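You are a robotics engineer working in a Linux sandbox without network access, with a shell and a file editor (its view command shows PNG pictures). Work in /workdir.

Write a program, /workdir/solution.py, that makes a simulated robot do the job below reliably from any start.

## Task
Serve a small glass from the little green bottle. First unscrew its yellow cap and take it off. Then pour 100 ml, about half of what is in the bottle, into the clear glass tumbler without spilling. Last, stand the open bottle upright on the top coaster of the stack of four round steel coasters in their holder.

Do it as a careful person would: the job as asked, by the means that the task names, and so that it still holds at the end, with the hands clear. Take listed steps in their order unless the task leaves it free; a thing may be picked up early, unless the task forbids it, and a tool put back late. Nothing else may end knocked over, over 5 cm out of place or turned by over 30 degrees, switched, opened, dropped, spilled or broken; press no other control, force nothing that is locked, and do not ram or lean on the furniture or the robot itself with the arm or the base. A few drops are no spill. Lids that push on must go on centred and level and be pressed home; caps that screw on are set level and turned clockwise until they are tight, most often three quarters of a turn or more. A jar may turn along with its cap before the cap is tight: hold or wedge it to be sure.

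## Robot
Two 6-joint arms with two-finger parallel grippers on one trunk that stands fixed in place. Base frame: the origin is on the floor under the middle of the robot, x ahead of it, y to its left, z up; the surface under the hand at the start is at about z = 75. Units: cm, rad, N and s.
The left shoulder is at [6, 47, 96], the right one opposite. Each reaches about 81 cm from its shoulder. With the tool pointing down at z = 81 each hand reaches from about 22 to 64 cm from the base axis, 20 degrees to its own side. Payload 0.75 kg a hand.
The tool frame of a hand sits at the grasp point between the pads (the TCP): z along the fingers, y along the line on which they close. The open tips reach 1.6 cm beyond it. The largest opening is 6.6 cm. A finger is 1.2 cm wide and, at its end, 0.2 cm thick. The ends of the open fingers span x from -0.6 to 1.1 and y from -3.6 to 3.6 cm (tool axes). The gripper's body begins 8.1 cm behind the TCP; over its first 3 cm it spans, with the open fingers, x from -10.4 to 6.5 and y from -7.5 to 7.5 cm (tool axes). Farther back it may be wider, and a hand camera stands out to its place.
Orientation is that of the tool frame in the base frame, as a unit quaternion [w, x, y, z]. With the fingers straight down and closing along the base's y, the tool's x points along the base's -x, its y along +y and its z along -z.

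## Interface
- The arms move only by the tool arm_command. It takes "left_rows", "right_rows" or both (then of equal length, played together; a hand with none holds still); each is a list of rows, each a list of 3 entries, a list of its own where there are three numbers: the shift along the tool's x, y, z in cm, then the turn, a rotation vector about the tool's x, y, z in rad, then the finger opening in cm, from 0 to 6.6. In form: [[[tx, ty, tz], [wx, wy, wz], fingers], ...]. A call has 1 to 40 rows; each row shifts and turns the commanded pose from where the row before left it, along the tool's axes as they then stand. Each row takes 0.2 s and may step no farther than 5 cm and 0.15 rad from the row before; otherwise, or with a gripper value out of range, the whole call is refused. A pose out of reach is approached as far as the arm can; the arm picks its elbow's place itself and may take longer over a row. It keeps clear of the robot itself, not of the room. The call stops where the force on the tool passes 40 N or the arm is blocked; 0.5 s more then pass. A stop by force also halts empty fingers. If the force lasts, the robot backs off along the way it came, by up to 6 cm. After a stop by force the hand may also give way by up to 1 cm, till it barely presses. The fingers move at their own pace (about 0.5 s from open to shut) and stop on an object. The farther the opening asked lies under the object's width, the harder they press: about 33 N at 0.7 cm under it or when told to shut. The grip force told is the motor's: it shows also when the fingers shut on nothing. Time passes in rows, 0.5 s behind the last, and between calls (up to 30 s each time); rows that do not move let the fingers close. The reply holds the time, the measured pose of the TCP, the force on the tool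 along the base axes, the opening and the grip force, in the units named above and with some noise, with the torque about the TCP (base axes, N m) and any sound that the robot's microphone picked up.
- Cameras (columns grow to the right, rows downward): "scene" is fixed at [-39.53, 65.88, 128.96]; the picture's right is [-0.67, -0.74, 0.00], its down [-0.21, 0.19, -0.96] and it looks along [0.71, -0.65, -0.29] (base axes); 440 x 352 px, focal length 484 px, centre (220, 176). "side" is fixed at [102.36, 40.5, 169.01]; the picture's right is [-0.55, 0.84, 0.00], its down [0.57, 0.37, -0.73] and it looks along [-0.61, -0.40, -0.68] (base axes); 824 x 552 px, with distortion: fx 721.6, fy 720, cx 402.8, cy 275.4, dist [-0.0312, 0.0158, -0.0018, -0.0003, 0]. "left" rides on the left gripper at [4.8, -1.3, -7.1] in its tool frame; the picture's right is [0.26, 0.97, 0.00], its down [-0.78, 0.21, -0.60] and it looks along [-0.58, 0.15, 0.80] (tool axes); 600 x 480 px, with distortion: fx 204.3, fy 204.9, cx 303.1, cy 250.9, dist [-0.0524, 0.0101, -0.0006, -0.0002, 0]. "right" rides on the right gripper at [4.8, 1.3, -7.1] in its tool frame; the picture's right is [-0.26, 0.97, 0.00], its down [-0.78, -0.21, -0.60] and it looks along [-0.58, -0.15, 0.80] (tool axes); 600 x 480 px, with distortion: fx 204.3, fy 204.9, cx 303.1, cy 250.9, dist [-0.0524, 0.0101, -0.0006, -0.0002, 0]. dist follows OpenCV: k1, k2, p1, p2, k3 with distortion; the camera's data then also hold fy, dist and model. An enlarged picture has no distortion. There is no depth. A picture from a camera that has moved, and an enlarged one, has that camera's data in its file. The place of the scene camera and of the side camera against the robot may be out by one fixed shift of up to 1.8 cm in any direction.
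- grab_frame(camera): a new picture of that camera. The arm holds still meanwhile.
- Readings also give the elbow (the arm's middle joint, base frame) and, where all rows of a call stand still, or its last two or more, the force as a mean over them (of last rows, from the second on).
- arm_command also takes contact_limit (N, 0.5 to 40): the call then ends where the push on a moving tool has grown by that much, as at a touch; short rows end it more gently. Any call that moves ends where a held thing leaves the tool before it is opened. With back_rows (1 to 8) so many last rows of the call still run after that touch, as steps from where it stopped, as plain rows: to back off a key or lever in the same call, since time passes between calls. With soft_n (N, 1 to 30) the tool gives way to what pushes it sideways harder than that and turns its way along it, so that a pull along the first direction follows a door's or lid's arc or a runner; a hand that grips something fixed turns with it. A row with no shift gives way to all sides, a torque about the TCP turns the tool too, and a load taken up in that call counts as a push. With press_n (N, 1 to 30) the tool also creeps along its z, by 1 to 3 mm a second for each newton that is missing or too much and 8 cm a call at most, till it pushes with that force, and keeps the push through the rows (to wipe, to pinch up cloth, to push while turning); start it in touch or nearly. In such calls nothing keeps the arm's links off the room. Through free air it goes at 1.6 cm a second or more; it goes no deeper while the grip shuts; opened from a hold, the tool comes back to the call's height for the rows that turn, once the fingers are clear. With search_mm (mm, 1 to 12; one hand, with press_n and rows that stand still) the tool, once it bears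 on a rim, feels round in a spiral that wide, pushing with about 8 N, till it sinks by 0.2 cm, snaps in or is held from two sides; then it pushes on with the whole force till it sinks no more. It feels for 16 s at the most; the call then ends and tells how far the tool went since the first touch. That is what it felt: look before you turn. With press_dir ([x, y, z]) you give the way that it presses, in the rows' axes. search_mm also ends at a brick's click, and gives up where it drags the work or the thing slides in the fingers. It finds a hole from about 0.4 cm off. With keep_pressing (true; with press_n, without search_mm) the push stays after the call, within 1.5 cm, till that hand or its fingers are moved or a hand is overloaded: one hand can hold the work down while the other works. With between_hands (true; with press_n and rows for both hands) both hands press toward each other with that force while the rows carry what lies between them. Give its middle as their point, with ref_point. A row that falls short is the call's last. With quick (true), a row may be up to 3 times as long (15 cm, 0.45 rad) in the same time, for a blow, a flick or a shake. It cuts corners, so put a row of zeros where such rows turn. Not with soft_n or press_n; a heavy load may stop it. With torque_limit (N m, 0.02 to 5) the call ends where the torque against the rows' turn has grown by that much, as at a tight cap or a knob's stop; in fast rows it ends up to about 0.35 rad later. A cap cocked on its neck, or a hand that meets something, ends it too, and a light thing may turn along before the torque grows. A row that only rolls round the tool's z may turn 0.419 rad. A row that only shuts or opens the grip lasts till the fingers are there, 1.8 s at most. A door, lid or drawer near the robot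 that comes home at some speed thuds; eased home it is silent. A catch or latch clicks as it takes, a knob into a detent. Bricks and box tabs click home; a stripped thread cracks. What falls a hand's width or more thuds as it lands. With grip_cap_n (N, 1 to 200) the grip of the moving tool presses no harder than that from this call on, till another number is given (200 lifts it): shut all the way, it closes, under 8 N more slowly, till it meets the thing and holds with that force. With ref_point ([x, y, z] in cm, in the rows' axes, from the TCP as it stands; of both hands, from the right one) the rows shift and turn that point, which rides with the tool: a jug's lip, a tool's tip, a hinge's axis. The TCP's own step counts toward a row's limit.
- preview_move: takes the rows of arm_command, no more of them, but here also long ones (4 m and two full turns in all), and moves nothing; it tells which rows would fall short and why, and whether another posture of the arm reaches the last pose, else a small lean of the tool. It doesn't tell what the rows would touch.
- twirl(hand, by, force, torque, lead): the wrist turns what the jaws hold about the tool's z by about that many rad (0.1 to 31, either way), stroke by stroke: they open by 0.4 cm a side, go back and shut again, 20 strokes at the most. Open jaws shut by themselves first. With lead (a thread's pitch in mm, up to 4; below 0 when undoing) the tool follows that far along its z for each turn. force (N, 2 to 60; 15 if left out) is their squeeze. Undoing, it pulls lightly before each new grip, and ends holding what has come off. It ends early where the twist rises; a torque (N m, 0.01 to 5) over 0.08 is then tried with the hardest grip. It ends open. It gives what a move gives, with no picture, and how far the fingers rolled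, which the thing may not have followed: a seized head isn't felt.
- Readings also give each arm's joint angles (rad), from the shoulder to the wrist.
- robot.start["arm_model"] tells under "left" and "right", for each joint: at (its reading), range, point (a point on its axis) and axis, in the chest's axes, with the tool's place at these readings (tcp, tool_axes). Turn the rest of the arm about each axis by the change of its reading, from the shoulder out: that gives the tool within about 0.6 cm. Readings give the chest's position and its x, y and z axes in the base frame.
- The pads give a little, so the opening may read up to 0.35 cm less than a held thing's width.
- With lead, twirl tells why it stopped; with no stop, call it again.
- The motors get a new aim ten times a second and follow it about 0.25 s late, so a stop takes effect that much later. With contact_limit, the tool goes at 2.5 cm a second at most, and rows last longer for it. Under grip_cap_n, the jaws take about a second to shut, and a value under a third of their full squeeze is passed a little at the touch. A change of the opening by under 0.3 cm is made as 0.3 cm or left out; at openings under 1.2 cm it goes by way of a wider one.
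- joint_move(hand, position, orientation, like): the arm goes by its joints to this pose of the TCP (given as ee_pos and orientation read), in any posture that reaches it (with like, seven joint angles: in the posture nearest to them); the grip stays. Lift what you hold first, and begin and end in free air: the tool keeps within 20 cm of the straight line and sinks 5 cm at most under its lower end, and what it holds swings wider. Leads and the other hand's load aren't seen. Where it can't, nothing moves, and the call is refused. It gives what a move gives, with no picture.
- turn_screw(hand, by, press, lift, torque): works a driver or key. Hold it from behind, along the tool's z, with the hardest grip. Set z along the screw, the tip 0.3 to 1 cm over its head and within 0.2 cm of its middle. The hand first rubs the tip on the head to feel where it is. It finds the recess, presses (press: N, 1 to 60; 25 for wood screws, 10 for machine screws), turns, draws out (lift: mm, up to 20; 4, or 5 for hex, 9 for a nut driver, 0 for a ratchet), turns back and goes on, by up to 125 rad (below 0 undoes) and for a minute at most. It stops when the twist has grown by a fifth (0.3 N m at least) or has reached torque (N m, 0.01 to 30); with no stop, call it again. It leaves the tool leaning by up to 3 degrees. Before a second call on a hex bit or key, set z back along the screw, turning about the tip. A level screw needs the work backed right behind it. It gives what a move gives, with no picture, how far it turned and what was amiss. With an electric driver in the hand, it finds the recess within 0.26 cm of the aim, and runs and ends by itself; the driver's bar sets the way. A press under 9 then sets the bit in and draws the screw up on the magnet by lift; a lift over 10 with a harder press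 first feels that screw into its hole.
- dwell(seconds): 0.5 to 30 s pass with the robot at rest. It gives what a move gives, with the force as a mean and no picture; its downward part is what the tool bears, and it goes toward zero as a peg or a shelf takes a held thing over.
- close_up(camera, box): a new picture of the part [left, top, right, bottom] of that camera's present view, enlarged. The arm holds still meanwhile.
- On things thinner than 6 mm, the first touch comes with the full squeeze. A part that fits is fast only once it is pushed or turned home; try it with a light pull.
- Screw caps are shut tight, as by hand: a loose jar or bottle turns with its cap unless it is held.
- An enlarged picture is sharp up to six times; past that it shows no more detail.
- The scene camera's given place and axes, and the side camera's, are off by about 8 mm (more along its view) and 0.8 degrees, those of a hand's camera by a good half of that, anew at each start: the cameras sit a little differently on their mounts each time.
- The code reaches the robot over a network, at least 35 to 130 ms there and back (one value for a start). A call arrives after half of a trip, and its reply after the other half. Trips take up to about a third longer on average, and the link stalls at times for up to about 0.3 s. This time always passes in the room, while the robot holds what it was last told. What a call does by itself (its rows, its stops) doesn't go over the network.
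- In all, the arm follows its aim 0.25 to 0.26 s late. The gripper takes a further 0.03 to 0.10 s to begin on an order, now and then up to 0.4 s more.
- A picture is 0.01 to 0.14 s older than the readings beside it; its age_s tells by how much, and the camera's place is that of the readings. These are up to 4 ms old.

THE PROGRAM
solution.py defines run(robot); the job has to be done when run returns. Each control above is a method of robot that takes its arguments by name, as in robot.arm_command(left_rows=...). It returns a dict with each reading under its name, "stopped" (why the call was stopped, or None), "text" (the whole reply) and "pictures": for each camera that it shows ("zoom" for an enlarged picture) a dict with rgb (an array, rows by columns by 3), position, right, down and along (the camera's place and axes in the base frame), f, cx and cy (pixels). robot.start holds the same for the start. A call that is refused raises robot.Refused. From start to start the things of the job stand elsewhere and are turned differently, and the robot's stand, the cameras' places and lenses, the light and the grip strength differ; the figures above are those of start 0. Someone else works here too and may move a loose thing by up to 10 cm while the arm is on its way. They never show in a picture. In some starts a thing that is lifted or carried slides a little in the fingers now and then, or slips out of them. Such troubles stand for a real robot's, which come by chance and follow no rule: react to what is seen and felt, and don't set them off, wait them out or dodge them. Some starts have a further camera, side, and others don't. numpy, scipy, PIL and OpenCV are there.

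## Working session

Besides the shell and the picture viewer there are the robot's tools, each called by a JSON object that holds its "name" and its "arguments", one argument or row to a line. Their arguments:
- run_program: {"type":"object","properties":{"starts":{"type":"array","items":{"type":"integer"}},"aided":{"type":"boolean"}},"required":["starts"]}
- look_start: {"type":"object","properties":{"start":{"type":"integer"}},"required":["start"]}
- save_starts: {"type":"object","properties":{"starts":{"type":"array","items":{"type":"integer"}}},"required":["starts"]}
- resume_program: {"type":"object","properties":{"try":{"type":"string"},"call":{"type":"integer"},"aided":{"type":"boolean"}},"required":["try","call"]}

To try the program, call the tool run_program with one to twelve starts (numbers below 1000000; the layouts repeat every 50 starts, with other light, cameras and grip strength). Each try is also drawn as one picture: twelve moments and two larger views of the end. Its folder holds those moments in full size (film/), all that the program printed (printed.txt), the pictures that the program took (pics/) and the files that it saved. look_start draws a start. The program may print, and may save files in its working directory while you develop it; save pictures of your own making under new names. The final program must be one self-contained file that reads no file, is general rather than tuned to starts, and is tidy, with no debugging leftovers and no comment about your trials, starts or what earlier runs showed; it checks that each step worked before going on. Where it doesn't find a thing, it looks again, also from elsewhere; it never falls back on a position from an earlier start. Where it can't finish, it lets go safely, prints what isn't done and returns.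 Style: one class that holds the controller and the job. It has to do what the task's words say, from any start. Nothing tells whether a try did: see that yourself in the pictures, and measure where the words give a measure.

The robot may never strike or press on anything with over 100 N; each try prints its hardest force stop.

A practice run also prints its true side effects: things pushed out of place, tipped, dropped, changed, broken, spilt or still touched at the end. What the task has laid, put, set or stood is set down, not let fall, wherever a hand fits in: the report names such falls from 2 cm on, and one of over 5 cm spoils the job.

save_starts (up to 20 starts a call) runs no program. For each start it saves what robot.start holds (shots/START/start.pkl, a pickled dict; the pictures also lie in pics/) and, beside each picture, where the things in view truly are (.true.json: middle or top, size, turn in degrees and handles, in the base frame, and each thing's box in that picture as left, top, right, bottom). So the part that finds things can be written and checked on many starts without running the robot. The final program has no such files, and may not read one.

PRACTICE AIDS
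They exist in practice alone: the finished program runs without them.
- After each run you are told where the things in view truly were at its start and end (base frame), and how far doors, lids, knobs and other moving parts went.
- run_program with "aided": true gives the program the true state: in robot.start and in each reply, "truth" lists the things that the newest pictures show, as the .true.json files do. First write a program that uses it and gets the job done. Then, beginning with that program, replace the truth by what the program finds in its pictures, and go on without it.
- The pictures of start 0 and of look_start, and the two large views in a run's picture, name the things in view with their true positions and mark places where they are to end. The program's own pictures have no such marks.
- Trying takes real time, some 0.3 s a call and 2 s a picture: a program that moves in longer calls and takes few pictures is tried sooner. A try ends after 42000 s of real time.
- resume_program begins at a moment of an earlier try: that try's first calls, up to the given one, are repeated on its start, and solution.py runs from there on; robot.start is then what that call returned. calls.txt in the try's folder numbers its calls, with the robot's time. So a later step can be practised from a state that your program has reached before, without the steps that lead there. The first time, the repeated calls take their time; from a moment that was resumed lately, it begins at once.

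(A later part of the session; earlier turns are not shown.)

View /workdir/runs/016_start25/film.png

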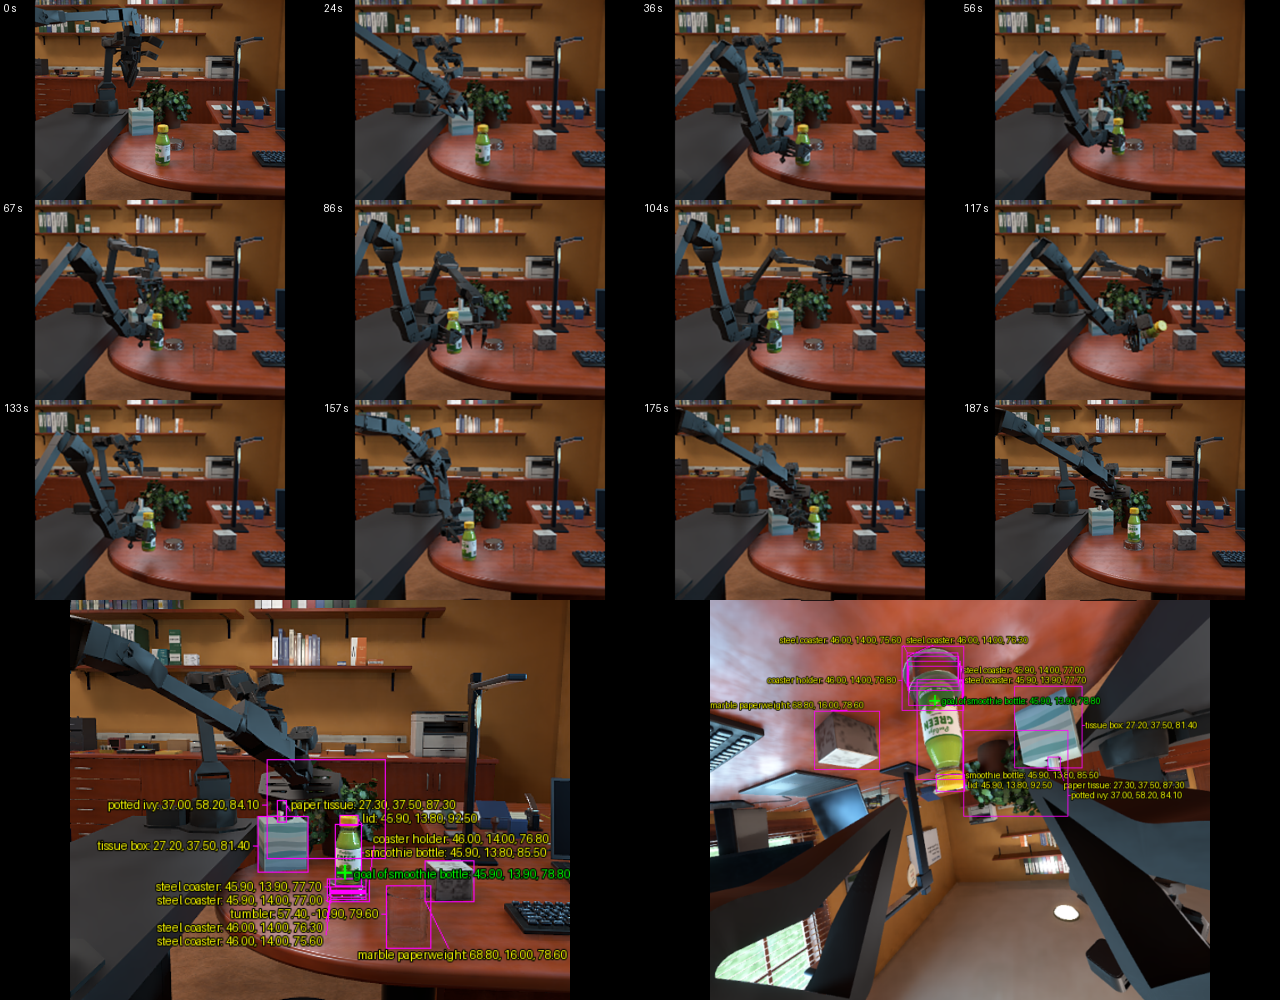

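```bash
cd /workdir && ls && wc -l src/* && cat src/00_head.py && cat src/10_vision.py
```

```text
__pycache__
base.py
dev.py
exp.py
exp1.py
exp2.py
exp3.py
exp4.py
exp5.py
mk.sh
mont.py
pics
pics.py
runs
shots
solution.py
src
src_ctx4
start0
t_d.py
t_f.py
t_f2.py
t_g.py
t_g2.py
t_k.py
t_m.py
t_m2.py
t_mm.py
t_n.py
t_p.py
t_plan.py
t_q.py
t_s.py
t_x.py
tab.py
v
vt.py
  124 src/00_head.py
  216 src/10_vision.py
   41 src/15_arm.py
  165 src/20_core.py
  316 src/30_job.py
   65 src/90_dev.py
  927 total
"""Uncaps the green bottle, pours 100 ml into the tumbler and stands the bottle on the coasters.

One hand, the holder, grips the bottle from the side. The other, the helper, unscrews the cap and
then serves as the eye. The hands' true angles are several degrees from their readings, so every
fine move rests on shapes fitted to the hand cameras' pictures. Units: cm, rad, s, ml.
"""
from itertools import product
from types import SimpleNamespace as Record

import cv2
import numpy as np
from scipy.spatial.transform import Rotation

deg = np.radians
UP = np.array([0.0, 0.0, 1.0])
TABLE_Z = 75.0
WORK_AREA = ((20.0, 74.0), (-27.0, 33.0))
WORK_MIDDLE = np.append(np.mean(WORK_AREA, axis=1), TABLE_Z + 5)
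SERVING_ML = 100.0

SIDE = {"left": 1, "right": -1}
OTHER = {"left": "right", "right": "left"}
JOINTS = [0, 1, 3, 4, 5, 6]
FRICTION = deg([0.12, 0.85, 0.4, 0.3, 0.3, 0.3])  # how far a moving joint trails its aim, 50 cm out
OPEN = 6.6
GRIP_HEIGHT, GRIP_PITCH = 7.6, deg(12)  # of the holder on the bottle
CAP_HEIGHT, CAP_ROLL = 15.3, 2.85  # of the helper on the cap
TOP_DOWN_REACH, POUR_REACH = 53.0, 70.0
LIFT_REACH = 66.0  # farther out, the shoulder can lower the bottle but not raise it
STAND_X, STAND_Z = 15.5, 83.3  # the front edge of the robot's own stand
ELBOW_ROOM = {"bottle": 12, "tumbler": 12, "coasters": 10, "cap": 7}

# For the left hand; the right one's are mirrored.
LOOKOUTS = [(28, 19, 108), (45, 26, 109), (36, 15, 112), (55, 24, 110)]
ASIDE = (31, 9, 87)
WATCH_FROM = {"tumbler": (25, [98, 110, 122, 88]), "coasters": (33, [115, 130, 100, 85])}  # elevation, azimuths
LEAST_QUALITY = 0.38

# In the tool frame: the outlines of the open fingers and of their cut-outs as the right camera sees
# them, and points on the outside of a hand.
FINGER_EDGES = [[(-1.4, 3.57, -3.1), (-0.12, 3.26, 1.6), (0.91, 3.26, 1.6), (1.72, 4.24, -1.6)],
                [(-0.79, 3.66, -4.0), (0.41, 3.35, -0.4), (1.2, 3.64, -4.0)],
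                [(-1.26, -3.41, -3.1), (-0.1, -3.32, 1.6), (0.9, -3.32, 1.6), (1.66, -4.38, -1.6)],
                [(-0.68, -3.54, -4.0), (0.39, -3.36, -0.4), (1.24, -3.48, -4.0)]]
HAND = np.array([(x, side * y, z) for side in (-1, 1) for x, y, z in [
    (0.4, 3.6, 1.6), (1.6, 4.5, -1), (2.3, 5.6, -4), (3, 5.6, -7), (3.5, 7.5, -8.1), (3.5, 7.5, -11),
    (3.5, 4, -10), (-3.5, 7.5, -8.1), (6.5, 2.5, -7), (6.5, 2.5, -10), (6.5, 0, -8.5),
    (-10.4, 2.2, -8.1), (-7, 2.2, -8.1), (3, 3, -15), (3, 3, -20)]])

# Shapes of revolution. profile: (height, radius, colour of the stretch above), circles: further
# edges as (height, radius, thickness).
BODY = [(0.0, 2.25, "green"), (0.25, 2.55, "green"), (0.7, 2.72, "green"), (1.45, 2.83, None),
        (8.45, 2.83, "green"), (9.1, 2.74, "green"), (10.0, 2.52, "green"), (11.0, 2.16, "green"),
        (11.8, 1.83, "clear"), (12.4, 1.7, "clear"), (12.9, 1.72, "clear"), (13.05, 2.02, "yellow")]
LABEL = [(1.45, 2.83, 0), (8.45, 2.83, 0)]
CAPPED = Record(profile=BODY + [(14.88, 2.02, "yellow"), (15.13, 1.8, "yellow")],
                circles=LABEL, opaque=True)
UNCAPPED = Record(profile=BODY + [(13.45, 2.02, "clear"), (13.5, 1.75, None), (14.8, 1.72, None)],
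                  circles=LABEL, opaque=True)
TUMBLER = Record(profile=[(0.0, 3.55, "clear"), (0.6, 3.58, None), (9.1, 3.96, "clear")],
                 circles=[(9.07, 3.84, 0.11), (1.2, 3.3, 0)], opaque=False)
COASTERS = Record(profile=[(0.0, 4.55, None), (0.3, 4.55, "clear"), (0.31, 4.04, None), (3.1, 4.04, "clear")],
                  circles=[(3.1, 4.04, 0), (3.1, 3.44, 0)], opaque=True)
CAP = Record(profile=[(0.0, 2.05, "yellow"), (1.5, 2.05, "yellow")])
GLASS_FLOOR, GLASS_RIM = 1.2, 9.1
GLASS_RADII = (3.25, 3.65)  # inside, at the floor and at the rim
COLOUR_STEP = {"green": (0.0, 1.0, 0.5), "yellow": (0.2, 0.3, 0.9), None: (0.0, 0.0, 0.0)}


def unit(v):
    v = np.asarray(v, float)
    return v / np.maximum(np.linalg.norm(v, axis=-1, keepdims=True), 1e-9)


def at_height(point, z):
    return np.array([point[0], point[1], z], float)


def mirrored(hand, point):
    return np.multiply(point, [1.0, SIDE[hand], 1.0])


def heading(v):
    return np.arctan2(v[1], v[0])


def along(yaw):
    return np.array([np.cos(yaw), np.sin(yaw), 0.0])


def angle(a, b):
    return np.arccos(np.clip(unit(a) @ unit(b), -1, 1))


def rot(vector):
    return Rotation.from_rotvec(np.asarray(vector, float)).as_matrix()


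def rotvec(matrix):
    return Rotation.from_matrix(matrix).as_rotvec()


def turn_onto(a, b):
    """The least rotation that takes direction a to direction b."""
    return rot(unit(np.cross(a, b)) * angle(a, b))


def distance(a, b):
    """Distance over the table, heights aside."""
    return np.linalg.norm(np.subtract(a, b)[..., :2], axis=-1)


def tool_frame(yaw, pitch, roll=0.0):
    """Tool axes with the fingers pointing along yaw and pitched down; unrolled, the camera is underneath."""
    z = along(yaw) * np.cos(pitch) - UP * np.sin(pitch)
    y = along(yaw + np.pi / 2)
    return np.column_stack([np.cross(y, z), y, z]) @ rot(UP * roll)


def facing(look, turn=0.0):
    """Tool axes that put a direction in the free part of the camera's view, under the fingers."""
    return tool_frame(heading(look) + turn, deg(4) - np.arcsin(unit(look)[2]))


def project(pic, points):
    """Pixels of base-frame points in a picture."""
    d = np.asarray(points, float) - pic["position"]
    depth = np.maximum(d @ pic["along"], 0.5)
    x, y = d @ pic["right"] / depth, d @ pic["down"] / depth
    if "dist" in pic:
        k1, k2, p1, p2, k3 = pic["dist"]
        r = np.minimum(x * x + y * y, 5.0)
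        gain = 1 + k1 * r + k2 * r ** 2 + k3 * r ** 3
        x, y = (x * gain + 2 * p1 * x * y + p2 * (r + 2 * x * x),
                y * gain + 2 * p2 * x * y + p1 * (r + 2 * y * y))
    return np.stack([pic["cx"] - 0.5 + pic["f"] * x, pic["cy"] - 0.5 + pic.get("fy", pic["f"]) * y], -1)


def in_picture(pic, pixels, margin=2):
    height, width = pic["rgb"].shape[:2]
    return ((pixels > margin) & (pixels < np.array([width, height]) - 1 - margin)).all(-1)


def colours(pic):
    """Per pixel: brightness, green over red and green over blue, as logarithms."""
    if "colours" not in pic:
        r, g, b = cv2.split(np.log(cv2.GaussianBlur(pic["rgb"].astype(np.float32), (0, 0), 0.8) + 10))
        pic["colours"] = cv2.merge([(r + g + b) * 0.25, g - r, g - b])
    return pic["colours"]


def sample(image, pixels):
    pixels = pixels.astype(np.float32)
    return cv2.remap(image, pixels[..., 0], pixels[..., 1], cv2.INTER_LINEAR, borderMode=cv2.BORDER_REPLICATE)


def outline(shape, foot, axis, eye, spacing=0.3):
    """Points of the shape's visible edges, their outward normals and the colour step expected."""
    heights, radii = np.array([row[:2] for row in shape.profile]).T
    eye_z = (eye - foot) @ axis
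    towards = eye - foot - eye_z * axis
    eye_r = np.linalg.norm(towards)
    basis = np.array([unit(towards), np.cross(axis, unit(towards)), axis])
    slopes = np.r_[-np.pi / 2, np.arctan2(-np.diff(radii), np.diff(heights)), np.pi / 2]
    parts = []

    def add(z, r, t, lean, colour, shift=0.0):
        z, r, t, lean = np.broadcast_arrays(z, r, t, lean)
        normal = np.c_[np.cos(t) * np.cos(lean), np.sin(t) * np.cos(lean), np.sin(lean)]
        point = np.c_[r * np.cos(t), r * np.sin(t), z] + shift * normal
        parts.append(np.c_[point, normal, np.tile(COLOUR_STEP[colour], (len(t), 1))])

    def circle(z, r):
        t = np.linspace(-np.pi, np.pi, int(2 * np.pi * r / spacing), endpoint=False)
        return t, np.arctan((r - eye_r * np.cos(t)) / (eye_z - z + 1e-9))

    for k, (z, r, colour) in enumerate(shape.profile):
        if colour == "clear":
            continue
        t, lean = circle(z, r)
        on_corner = (lean > slopes[k]) & (lean < slopes[k + 1])
        add(z, r, t[on_corner], lean[on_corner], colour)
        if k + 1 < len(heights):
            steps = max(1, round((heights[k + 1] - z) / spacing))
            zs = z + (np.arange(steps) + 0.5) / steps * (heights[k + 1] - z)
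            rs = np.interp(zs, heights, radii)
            cosine = (rs + np.tan(slopes[k + 1]) * (zs - eye_z)) / eye_r
            seen = np.abs(cosine) < 1
            for side in (-1, 1):
                add(zs[seen], rs[seen], side * np.arccos(cosine[seen]), slopes[k + 1], colour)
    for z, r, thickness in shape.circles:
        t, lean = circle(z, r)
        for shift in {-thickness, thickness}:
            add(z, r, t, lean, None, shift)
    edges = np.vstack(parts)
    if shape.opaque:
        way = unit(np.array([eye_r, 0, eye_z]) - edges[:, :3])
        ray = edges[:, None, :3] + way[:, None] * np.linspace(0.3, 14, 50)[:, None]
        inside = np.hypot(ray[..., 0], ray[..., 1]) < np.interp(ray[..., 2], heights, radii, 0, 0) - 0.03
        edges = edges[~inside.any(1)]
    return foot + edges[:, :3] @ basis, edges[:, 3:6] @ basis, edges[:, 6:]


def edge_candidates(pic, points, normals, steps, reach):
    """For each point the clearest edges along its normal: offsets (cm) and strengths (0 to 1)."""
    pixels = project(pic, points)
    shifts = [project(pic, points + 0.05 * v) - pixels for v in (normals, np.cross(normals, unit(points - pic["position"])))]
    tangent = unit(shifts[1])
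    across = (shifts[0] - tangent * (shifts[0] * tangent).sum(1, keepdims=True)) / 0.05
    per_cm = np.linalg.norm(across, axis=1)
    span = int(np.clip(reach * np.median(per_cm), 4, 70))
    line = pixels[:, None] + np.arange(-span, span + 1)[:, None] * unit(across)[:, None]
    values = np.mean([sample(colours(pic), line + k * tangent[:, None]) for k in (-4, -2, 0, 2, 4)], 0)
    step = values[:, :-2] - values[:, 2:]
    coloured = steps.any(1)[:, None]
    strength = np.linalg.norm(step, axis=2) * np.where(coloured, 0.35, 1.0)
    strength += np.maximum(0, (step * steps[:, None]).sum(2))
    before, middle, after = strength[:, :-2], strength[:, 1:-1], strength[:, 2:]
    peak = (middle > before) & (middle >= after) & in_picture(pic, line[:, 2:-2])
    place = np.arange(2 - span, span - 1) + (after - before) / (2 * np.maximum(2 * middle - before - after, 1e-6))
    best = np.argsort(-middle * peak, axis=1)[:, :6]
    height = np.take_along_axis(middle * peak, best, 1) ** 2
    offsets = np.clip(np.take_along_axis(place, best, 1), -span, span) / per_cm[:, None]
    return offsets, height / (height + 0.1 ** 2), per_cm


def best_match(jacobian, offsets, strengths, coarse, fine, starts):
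    """The parameters (unit normal a priori) that lay most points on edges, and the points' merits."""
    count = jacobian.shape[1]
    x = np.random.default_rng(0).normal(size=(starts, count))
    x[0] = 0
    widths = np.repeat(np.geomspace(coarse, fine, 7), 2)
    for width in widths:
        miss = offsets - (x @ jacobian.T)[..., None]
        merit = strengths * np.exp(-0.5 * (miss / width) ** 2)
        weight = merit / (merit.sum(2, keepdims=True) + 0.4) / (3 * width) ** 2
        system = (jacobian.T * weight.sum(2)[:, None]) @ jacobian + np.eye(count)
        x += np.linalg.solve(system, ((weight * miss).sum(2) @ jacobian - x)[..., None])[..., 0]
    merit = (strengths * np.exp(-0.5 * ((offsets - (x @ jacobian.T)[..., None]) / fine) ** 2)).max(2)
    winner = np.argmax(merit.sum(1) - 0.5 * (x ** 2).sum(1))
    return x[winner], merit[winner]


def fit_shape(pic, shape, foot, axis, slack=0.7, lean=deg(5)):
    """Fits a shape's foot and axis to a picture, starting within about slack and lean of them."""
    half = shape.profile[-1][0] / 2
    middle, quality = foot + half * axis, 0.0
    for scale, starts in ((1.0, 80), (0.5, 30), (0.25, 1)):
        points, normals, steps = outline(shape, middle - half * axis, axis, pic["position"])
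        seen = in_picture(pic, project(pic, points))
        if seen.mean() < 0.5:
            return Record(foot=foot, axis=axis, quality=0.0)
        points, normals, steps = points[seen], normals[seen], steps[seen]
        view = middle - pic["position"]
        deep = max(0.05 * np.linalg.norm(view), slack)
        shifts = scale * (slack * np.eye(3) + (deep - slack) * np.outer(unit(view), unit(view)))
        turns = scale * lean * turn_onto(UP, axis)[:, :2]
        jacobian = np.c_[normals @ shifts, np.cross(points - middle, normals) @ turns]
        offsets, strengths, per_cm = edge_candidates(pic, points, normals, steps, scale * 2.5 * slack)
        fine = max(0.04, 0.8 / np.median(per_cm))
        x, merit = best_match(jacobian, offsets, strengths, max(fine, 0.4 * scale * slack), fine, starts)
        middle, axis = middle + shifts @ x[:3], rot(turns @ x[3:]) @ axis
        quality = merit.mean() * min(1.0, seen.mean() / 0.8)
    return Record(foot=middle - half * axis, axis=axis, quality=quality)


def likely_places(pic, shape, near=None, axis=UP, count=3):
    """Feet, on the table as a somewhat tilted camera sees it, where edges run like the shape's outline."""
    if "grain" not in pic:
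        gx, gy = (cv2.Sobel(colours(pic), cv2.CV_32F, *order) / 4 for order in ((1, 0), (0, 1)))
        energy = (gx * gx + gy * gy).sum(2)
        grain = cv2.merge([(gx * gx - gy * gy).sum(2), (2 * gx * gy).sum(2)]) / (energy + 0.05 ** 2)[..., None]
        pic["grain"] = cv2.GaussianBlur(grain, (0, 0), pic["f"] / 160)
    area = WORK_AREA if near is None else [(v - 4, v + 4.1) for v in near[:2]]
    found = []
    for x, y in product(np.arange(*area[0], 4), np.arange(*area[1], 4)):
        foot = np.array([x, y, TABLE_Z if near is None else near[2]])
        view = foot + axis * shape.profile[-1][0] / 2 - pic["position"]
        if not in_picture(pic, project(pic, pic["position"] + view), -0.1 * pic["f"]):
            continue
        points, normals, _ = outline(shape, foot, axis, pic["position"], 0.7)
        tangents = np.cross(normals, unit(points - pic["position"]))
        run = project(pic, points + 0.05 * tangents) - project(pic, points)
        turn = 2 * np.arctan2(run[:, 0], -run[:, 1])
        step, side = 0.01 * np.linalg.norm(view), unit(np.cross(view, UP))
        shifts = np.array(list(product(np.arange(-2.4, 2.5, step), step * np.arange(-12, 13))))
        shifts = shifts @ [side, np.cross(side, unit(view))]
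        pixels = project(pic, points + shifts[:, None])
        agreement = (sample(pic["grain"], pixels) * np.c_[np.cos(turn), np.sin(turn)]).sum(2)
        score = (agreement * in_picture(pic, pixels)).mean(1)
        found.append((score.max(), foot + shifts[score.argmax()]))
    places = []
    for score, foot in sorted(found, key=lambda entry: -entry[0]):
        if all(angle(foot - pic["position"], other - pic["position"]) > 0.05 for _, other in places):
            places.append((score, foot))
    return places[:count]


def find_shape(pics, shape, near=None, axis=UP):
    """The good fits of a shape in these pictures, the best first."""
    guesses = [(score, foot, pic) for pic in pics for score, foot in likely_places(pic, shape, near, axis)]
    guesses.sort(key=lambda guess: -guess[0])
    fits = [fit_shape(pic, shape, foot, axis, 0.8) for _, foot, pic in guesses[:8]]
    return sorted((fit for fit in fits if fit.quality > LEAST_QUALITY), key=lambda fit: -fit.quality)


def juice_volume(pic, glass):
    """Millilitres in the fitted tumbler, from the height up to which juice hides its far wall."""
    side = unit(np.cross(glass.axis, glass.foot - pic["position"]))
    turns = np.linspace(-1.0, 1.0, 31)
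    outward = np.outer(np.cos(turns), np.cross(side, glass.axis)) + np.outer(np.sin(turns), side)
    heights = np.arange(GLASS_FLOOR, GLASS_RIM, 0.02)
    radii = np.interp(heights, (GLASS_FLOOR, GLASS_RIM), GLASS_RADII)
    wall = glass.foot + np.outer(heights, glass.axis) + outward[:, None] * radii[:, None]
    juice = sample(colours(pic), project(pic, wall))[..., 2] > 1.1
    level = int(np.median(np.cumsum(juice - 0.5, axis=1).argmax(1)))
    return 0.02 * np.pi * (radii[:level] ** 2).sum()


def fit_mount(pic, position, axes):
    """The camera's shift on its mount (tool axes) that lays the open fingers' edges on the picture's."""
    points, tangents = [], []
    side = np.sign((pic["position"] - position) @ axes[:, 1])
    for edge in FINGER_EDGES:
        corners = position + np.multiply(edge, [1, side, 1]) @ axes.T
        for a, b in zip(corners, corners[1:]):
            stretch = np.linspace(a, b, int(3 * np.linalg.norm(b - a)) + 7)[1:-1]
            points += list(stretch)
            tangents += [b - a] * len(stretch)
    points, shift = np.array(points), np.zeros(3)
    spread = np.eye(3) + np.outer(axes.T @ pic["along"], axes.T @ pic["along"])
    for slack, starts in ((0.45, 300), (0.1, 1)):
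        moved = dict(pic, position=pic["position"] + axes @ shift)
        normals = unit(np.cross(tangents, points - moved["position"]))
        offsets, strengths, _ = edge_candidates(moved, points, normals, 0 * points, 3.5 * slack)
        x, merit = best_match(-slack * normals @ axes @ spread, offsets, strengths, 0.5 * slack, 0.04, starts)
        shift += slack * spread @ x
    return shift, merit.mean()
```

```bash
cd /workdir && cat src/15_arm.py src/20_core.py
```

```text
def arm_geometry(start, hand):
    """Shoulder, link lengths and limits; joints count as yaw, lift, elbow, twist, bend and roll."""
    model = start["arm_model"][hand]
    points, axes = np.array(model["point"]), np.array(model["axis"])
    links = np.diff([points[1], points[3], points[5], model["tcp"]], axis=0)
    signs = np.sign([axes[0] @ UP, 1, 1, axes[4] @ links[1], 1, axes[6] @ links[2]])
    crook = angle(links[0], UP) * np.sign(links[0] @ links[1]) - model["at"][1]
    zero = np.array([0, crook, -crook, 0, 0, 0])
    limits = np.array(model["range"])[JOINTS] + zero[:, None]
    limits[2, 0] = 0.55  # with a straighter elbow, friction alone reads as an overload
    return Record(shoulder=points[1] + start["chest position"], lengths=np.linalg.norm(links, axis=1),
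                  signs=signs, zero=zero, low=limits[:, 0], high=limits[:, 1], inward=-deg(40) * SIDE[hand])


def forward(arm, q):
    """Position and axes of the tool at these joint angles."""
    upper = rot(UP * q[0]) @ rot([0, q[1], 0])
    fore = upper @ rot([0, q[2], 0])
    axes = fore @ rot(UP * q[3]) @ rot([0, q[4], 0]) @ rot(UP * q[5])
    return arm.shoulder + arm.lengths @ np.array([upper[:, 2], fore[:, 2], axes[:, 2]]), axes


def inverse(arm, position, axes, twist=0.0):
    """Joint angles for a pose: the forearm near this twist, or turned inward if the hand points down."""
    upper, fore, hand = arm.lengths
    wrist = position - hand * axes[:, 2] - arm.shoulder
    elbow = np.arccos(np.clip((wrist @ wrist - upper ** 2 - fore ** 2) / (2 * upper * fore), -1, 1))
    lift = angle(wrist, UP) - np.arctan2(fore * np.sin(elbow), upper + fore * np.cos(elbow))
    usual = np.interp(-axes[2, 2], (0.3, 0.42), (twist, arm.inward))
    rest = (rot(UP * heading(wrist)) @ rot([0, lift + elbow, 0]) @ rot(UP * usual)).T @ axes
    x, y, z = rest[:, 2]
    turn = np.arctan(x * y / (x * x + 1e-5))
    bend = np.arctan2(x * np.cos(turn) + y * np.sin(turn), z)
    roll = heading(((rot(UP * turn) @ rot([0, bend, 0])).T @ rest)[:, 0])
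    return np.array([heading(wrist), lift, elbow, usual + turn, bend, roll])


def in_range(arm, q, margin=0.03):
    return bool(np.all((q > arm.low + margin) & (q < arm.high - margin)))


class Job:
    """The controller of both arms and their cameras, and the steps of the job."""

    def __init__(self, robot):
        self.robot = robot
        self.reading = robot.start
        self.arms = {hand: arm_geometry(robot.start, hand) for hand in SIDE}
        for hand, arm in self.arms.items():
            arm.aim, arm.slack, arm.opening = self.joints(hand), np.zeros(6), OPEN
            arm.lens, arm.mount, arm.mount_merit = None, np.zeros(3), 0.0
        self.shapes = {"bottle": CAPPED, "coasters": COASTERS, "tumbler": TUMBLER, "cap": CAP}
        self.places = {}
        self.holder, self.helper = "left", "right"
        self.held_axis = None  # in the holder's tool frame, while the bottle is held
        self.served = 0.0

    # ---- Readings and moves

    def call(self, name, **arguments):
        reply = getattr(self.robot, name)(**arguments)
        if "left_ee_pos" in reply:
            self.reading = reply
        return reply

    def pose(self, hand):
        w, x, y, z = self.reading[hand + "_orientation"]
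        return np.array(self.reading[hand + "_ee_pos"], float), Rotation.from_quat([x, y, z, w]).as_matrix()

    def position(self, hand):
        return self.pose(hand)[0]

    def joints(self, hand):
        arm = self.arms[hand]
        return np.array(self.reading[hand + "_joint angles"])[JOINTS] * arm.signs + arm.zero

    def width(self, hand):
        return self.reading[hand + "_gripper_width"]

    def bearing(self, hand, position):
        """The yaw that keeps a hand at this position in the plane of its arm."""
        return heading(position - self.arms[hand].shoulder)

    def span(self, hand, position):
        return distance(position, self.arms[hand].shoulder)

    def radial(self, hand, position, pitch, roll=0.0):
        return position, tool_frame(self.bearing(hand, position), pitch, roll)

    def reachable(self, hand, position, axes):
        return in_range(self.arms[hand], inverse(self.arms[hand], position, axes))

    def send(self, hand, aims):
        """Commands a run of joint aims as rows; tells whether they all ran."""
        arm, rows, ends = self.arms[hand], [], []
        position, axes = forward(arm, arm.aim)
        for before, aim in zip([arm.aim] + aims, aims):
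            goal, goal_axes = forward(arm, aim)
            parts = int(max(np.linalg.norm(goal - position) / 4.5, np.linalg.norm(rotvec(axes.T @ goal_axes)) / 0.14)) + 1
            for q in np.linspace(before, aim, parts + 1)[1:]:
                goal, goal_axes = forward(arm, q)
                rows.append([(axes.T @ (goal - position)).tolist(), rotvec(axes.T @ goal_axes).tolist(), arm.opening])
                ends.append(q)
                position, axes = goal, goal_axes
        for first in range(0, len(rows), 40):
            reply = self.call("arm_command", **{hand + "_rows": rows[first:first + 40]})
            arm.aim = ends[:first + 40][-1]
            if reply["stopped"] or "short" in reply["text"]:
                arm.aim, arm.slack = self.joints(hand), np.zeros(6)
                return False
        return True

    def follow(self, hand, way):
        """Leads the readings through joint angles: each aim runs ahead by the joint's friction and sag."""
        arm, aims = self.arms[hand], []
        here = self.joints(hand)
        sag = arm.aim - here - arm.slack
        for q in way:
            friction = FRICTION * [1, self.span(hand, forward(arm, q)[0]) / 50, 1, 1, 1, 1]
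            arm.slack = np.clip(arm.slack + 4 * (q - here), -friction, friction)
            aims.append(q + arm.slack + sag)
            here = q
        return self.send(hand, aims)

    def go(self, hand, *poses, pace=2.5):
        """Moves smoothly through the poses at about pace cm a row."""
        arm = self.arms[hand]
        way = [self.joints(hand)]
        for pose in poses:
            way.append(inverse(arm, *pose, np.clip(way[-1][3], -1, 1)))
        way = np.array(way)
        if not all(in_range(arm, q, 0) for q in way[1:]):
            raise RuntimeError(f"the {hand} hand cannot reach {np.round(poses[-1][0])}")
        places = np.array([forward(arm, q)[0] for q in way])
        effort = np.maximum(np.linalg.norm(np.diff(places, axis=0), axis=1), 25 * np.abs(np.diff(way, axis=0)).max(1))
        effort = np.r_[0, np.cumsum(effort + 1e-6)]
        share = np.linspace(0, 1, int(1.25 * effort[-1] / pace) + 2)[1:]
        share -= 0.5 * np.sin(2 * np.pi * share) / (2 * np.pi)
        way = np.column_stack([np.interp(share * effort[-1], effort, column) for column in way.T])
        for _ in range(4):
            arrived = self.follow(hand, way)
            self.check_hold()
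            if arrived:
                return
            way = way[np.argmin(np.linalg.norm(way - self.joints(hand), axis=1)):]
        raise RuntimeError(f"the {hand} arm is blocked")

    def settle(self, hand, position, axes, within=0.25, pace=1.5):
        for _ in range(4):
            self.go(hand, (position, axes), pace=pace)
            now, now_axes = self.pose(hand)
            if max(np.linalg.norm(now - position), 12 * np.linalg.norm(rotvec(now_axes.T @ axes))) < within:
                return

    def shift(self, hand, by, pace=1.5):
        position, axes = self.pose(hand)
        self.go(hand, (position + by / 2, axes), (position + by, axes), pace=pace)

    def fingers(self, hand, opening, rows=3):
        self.arms[hand].opening = opening
        self.send(hand, [self.arms[hand].aim] * rows)

    def lower(self, hand, depth, give):
        """Lowers the hand until it has stood still for give cm of its aim's way down."""
        start, axes = self.pose(hand)
        lost = 0.0
        while lost < give:
            height = self.position(hand)[2]
            if height < start[2] - depth:
                raise RuntimeError("there is nothing underneath to set it on")
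            self.follow(hand, [inverse(self.arms[hand], at_height(start, height - 0.6), axes)])
            sunk = height - self.position(hand)[2]
            lost = lost + 0.6 - sunk if sunk < 0.3 else 0.0

    def check_hold(self):
        if self.held_axis is not None and self.width(self.holder) < 4.5:
            self.held_axis = None
            raise RuntimeError("the bottle has slipped out of the fingers")

    # ---- Seeing

    def picture(self, hand, box=None):
        reply = self.call("close_up", camera=hand, box=box) if box else self.call("grab_frame", camera=hand)
        pic = {key: np.asarray(value) for key, value in reply["pictures"]["zoom" if box else hand].items()}
        arm, (position, axes) = self.arms[hand], self.pose(hand)
        if not box:
            arm.lens = dict(pic, position=axes.T @ (pic["position"] - position),
                            **{key: axes.T @ pic[key] for key in ("right", "down", "along")})
            if self.width(hand) > OPEN - 0.15:
                shift, merit = fit_mount(pic, position, axes)
                if merit > arm.mount_merit:
                    arm.mount, arm.mount_merit = shift, merit
        return dict(pic, position=pic["position"] + axes @ arm.mount)

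    def close_up(self, hand, centre, radius):
        """An enlarged picture of a ball in the room, or as much of it as is in view."""
        lens, (position, axes) = self.arms[hand].lens, self.pose(hand)
        centre = axes.T @ (centre - position) - self.arms[hand].mount
        turns = np.linspace(0, 2 * np.pi, 16)
        ring = np.c_[np.cos(turns), np.sin(turns), 0 * turns] @ turn_onto(UP, centre - lens["position"]).T
        size = np.array(lens["rgb"].shape[1::-1])
        pixels = np.clip(project(lens, centre + radius * ring), 0, size)
        half = size * np.clip((np.ptp(pixels, axis=0) / size).max(), 1 / 6, 1) / 2
        middle = np.clip((pixels.min(0) + pixels.max(0)) / 2, half, size - half)
        return self.picture(hand, [int(v) for v in np.r_[middle - half, middle + half]])
```

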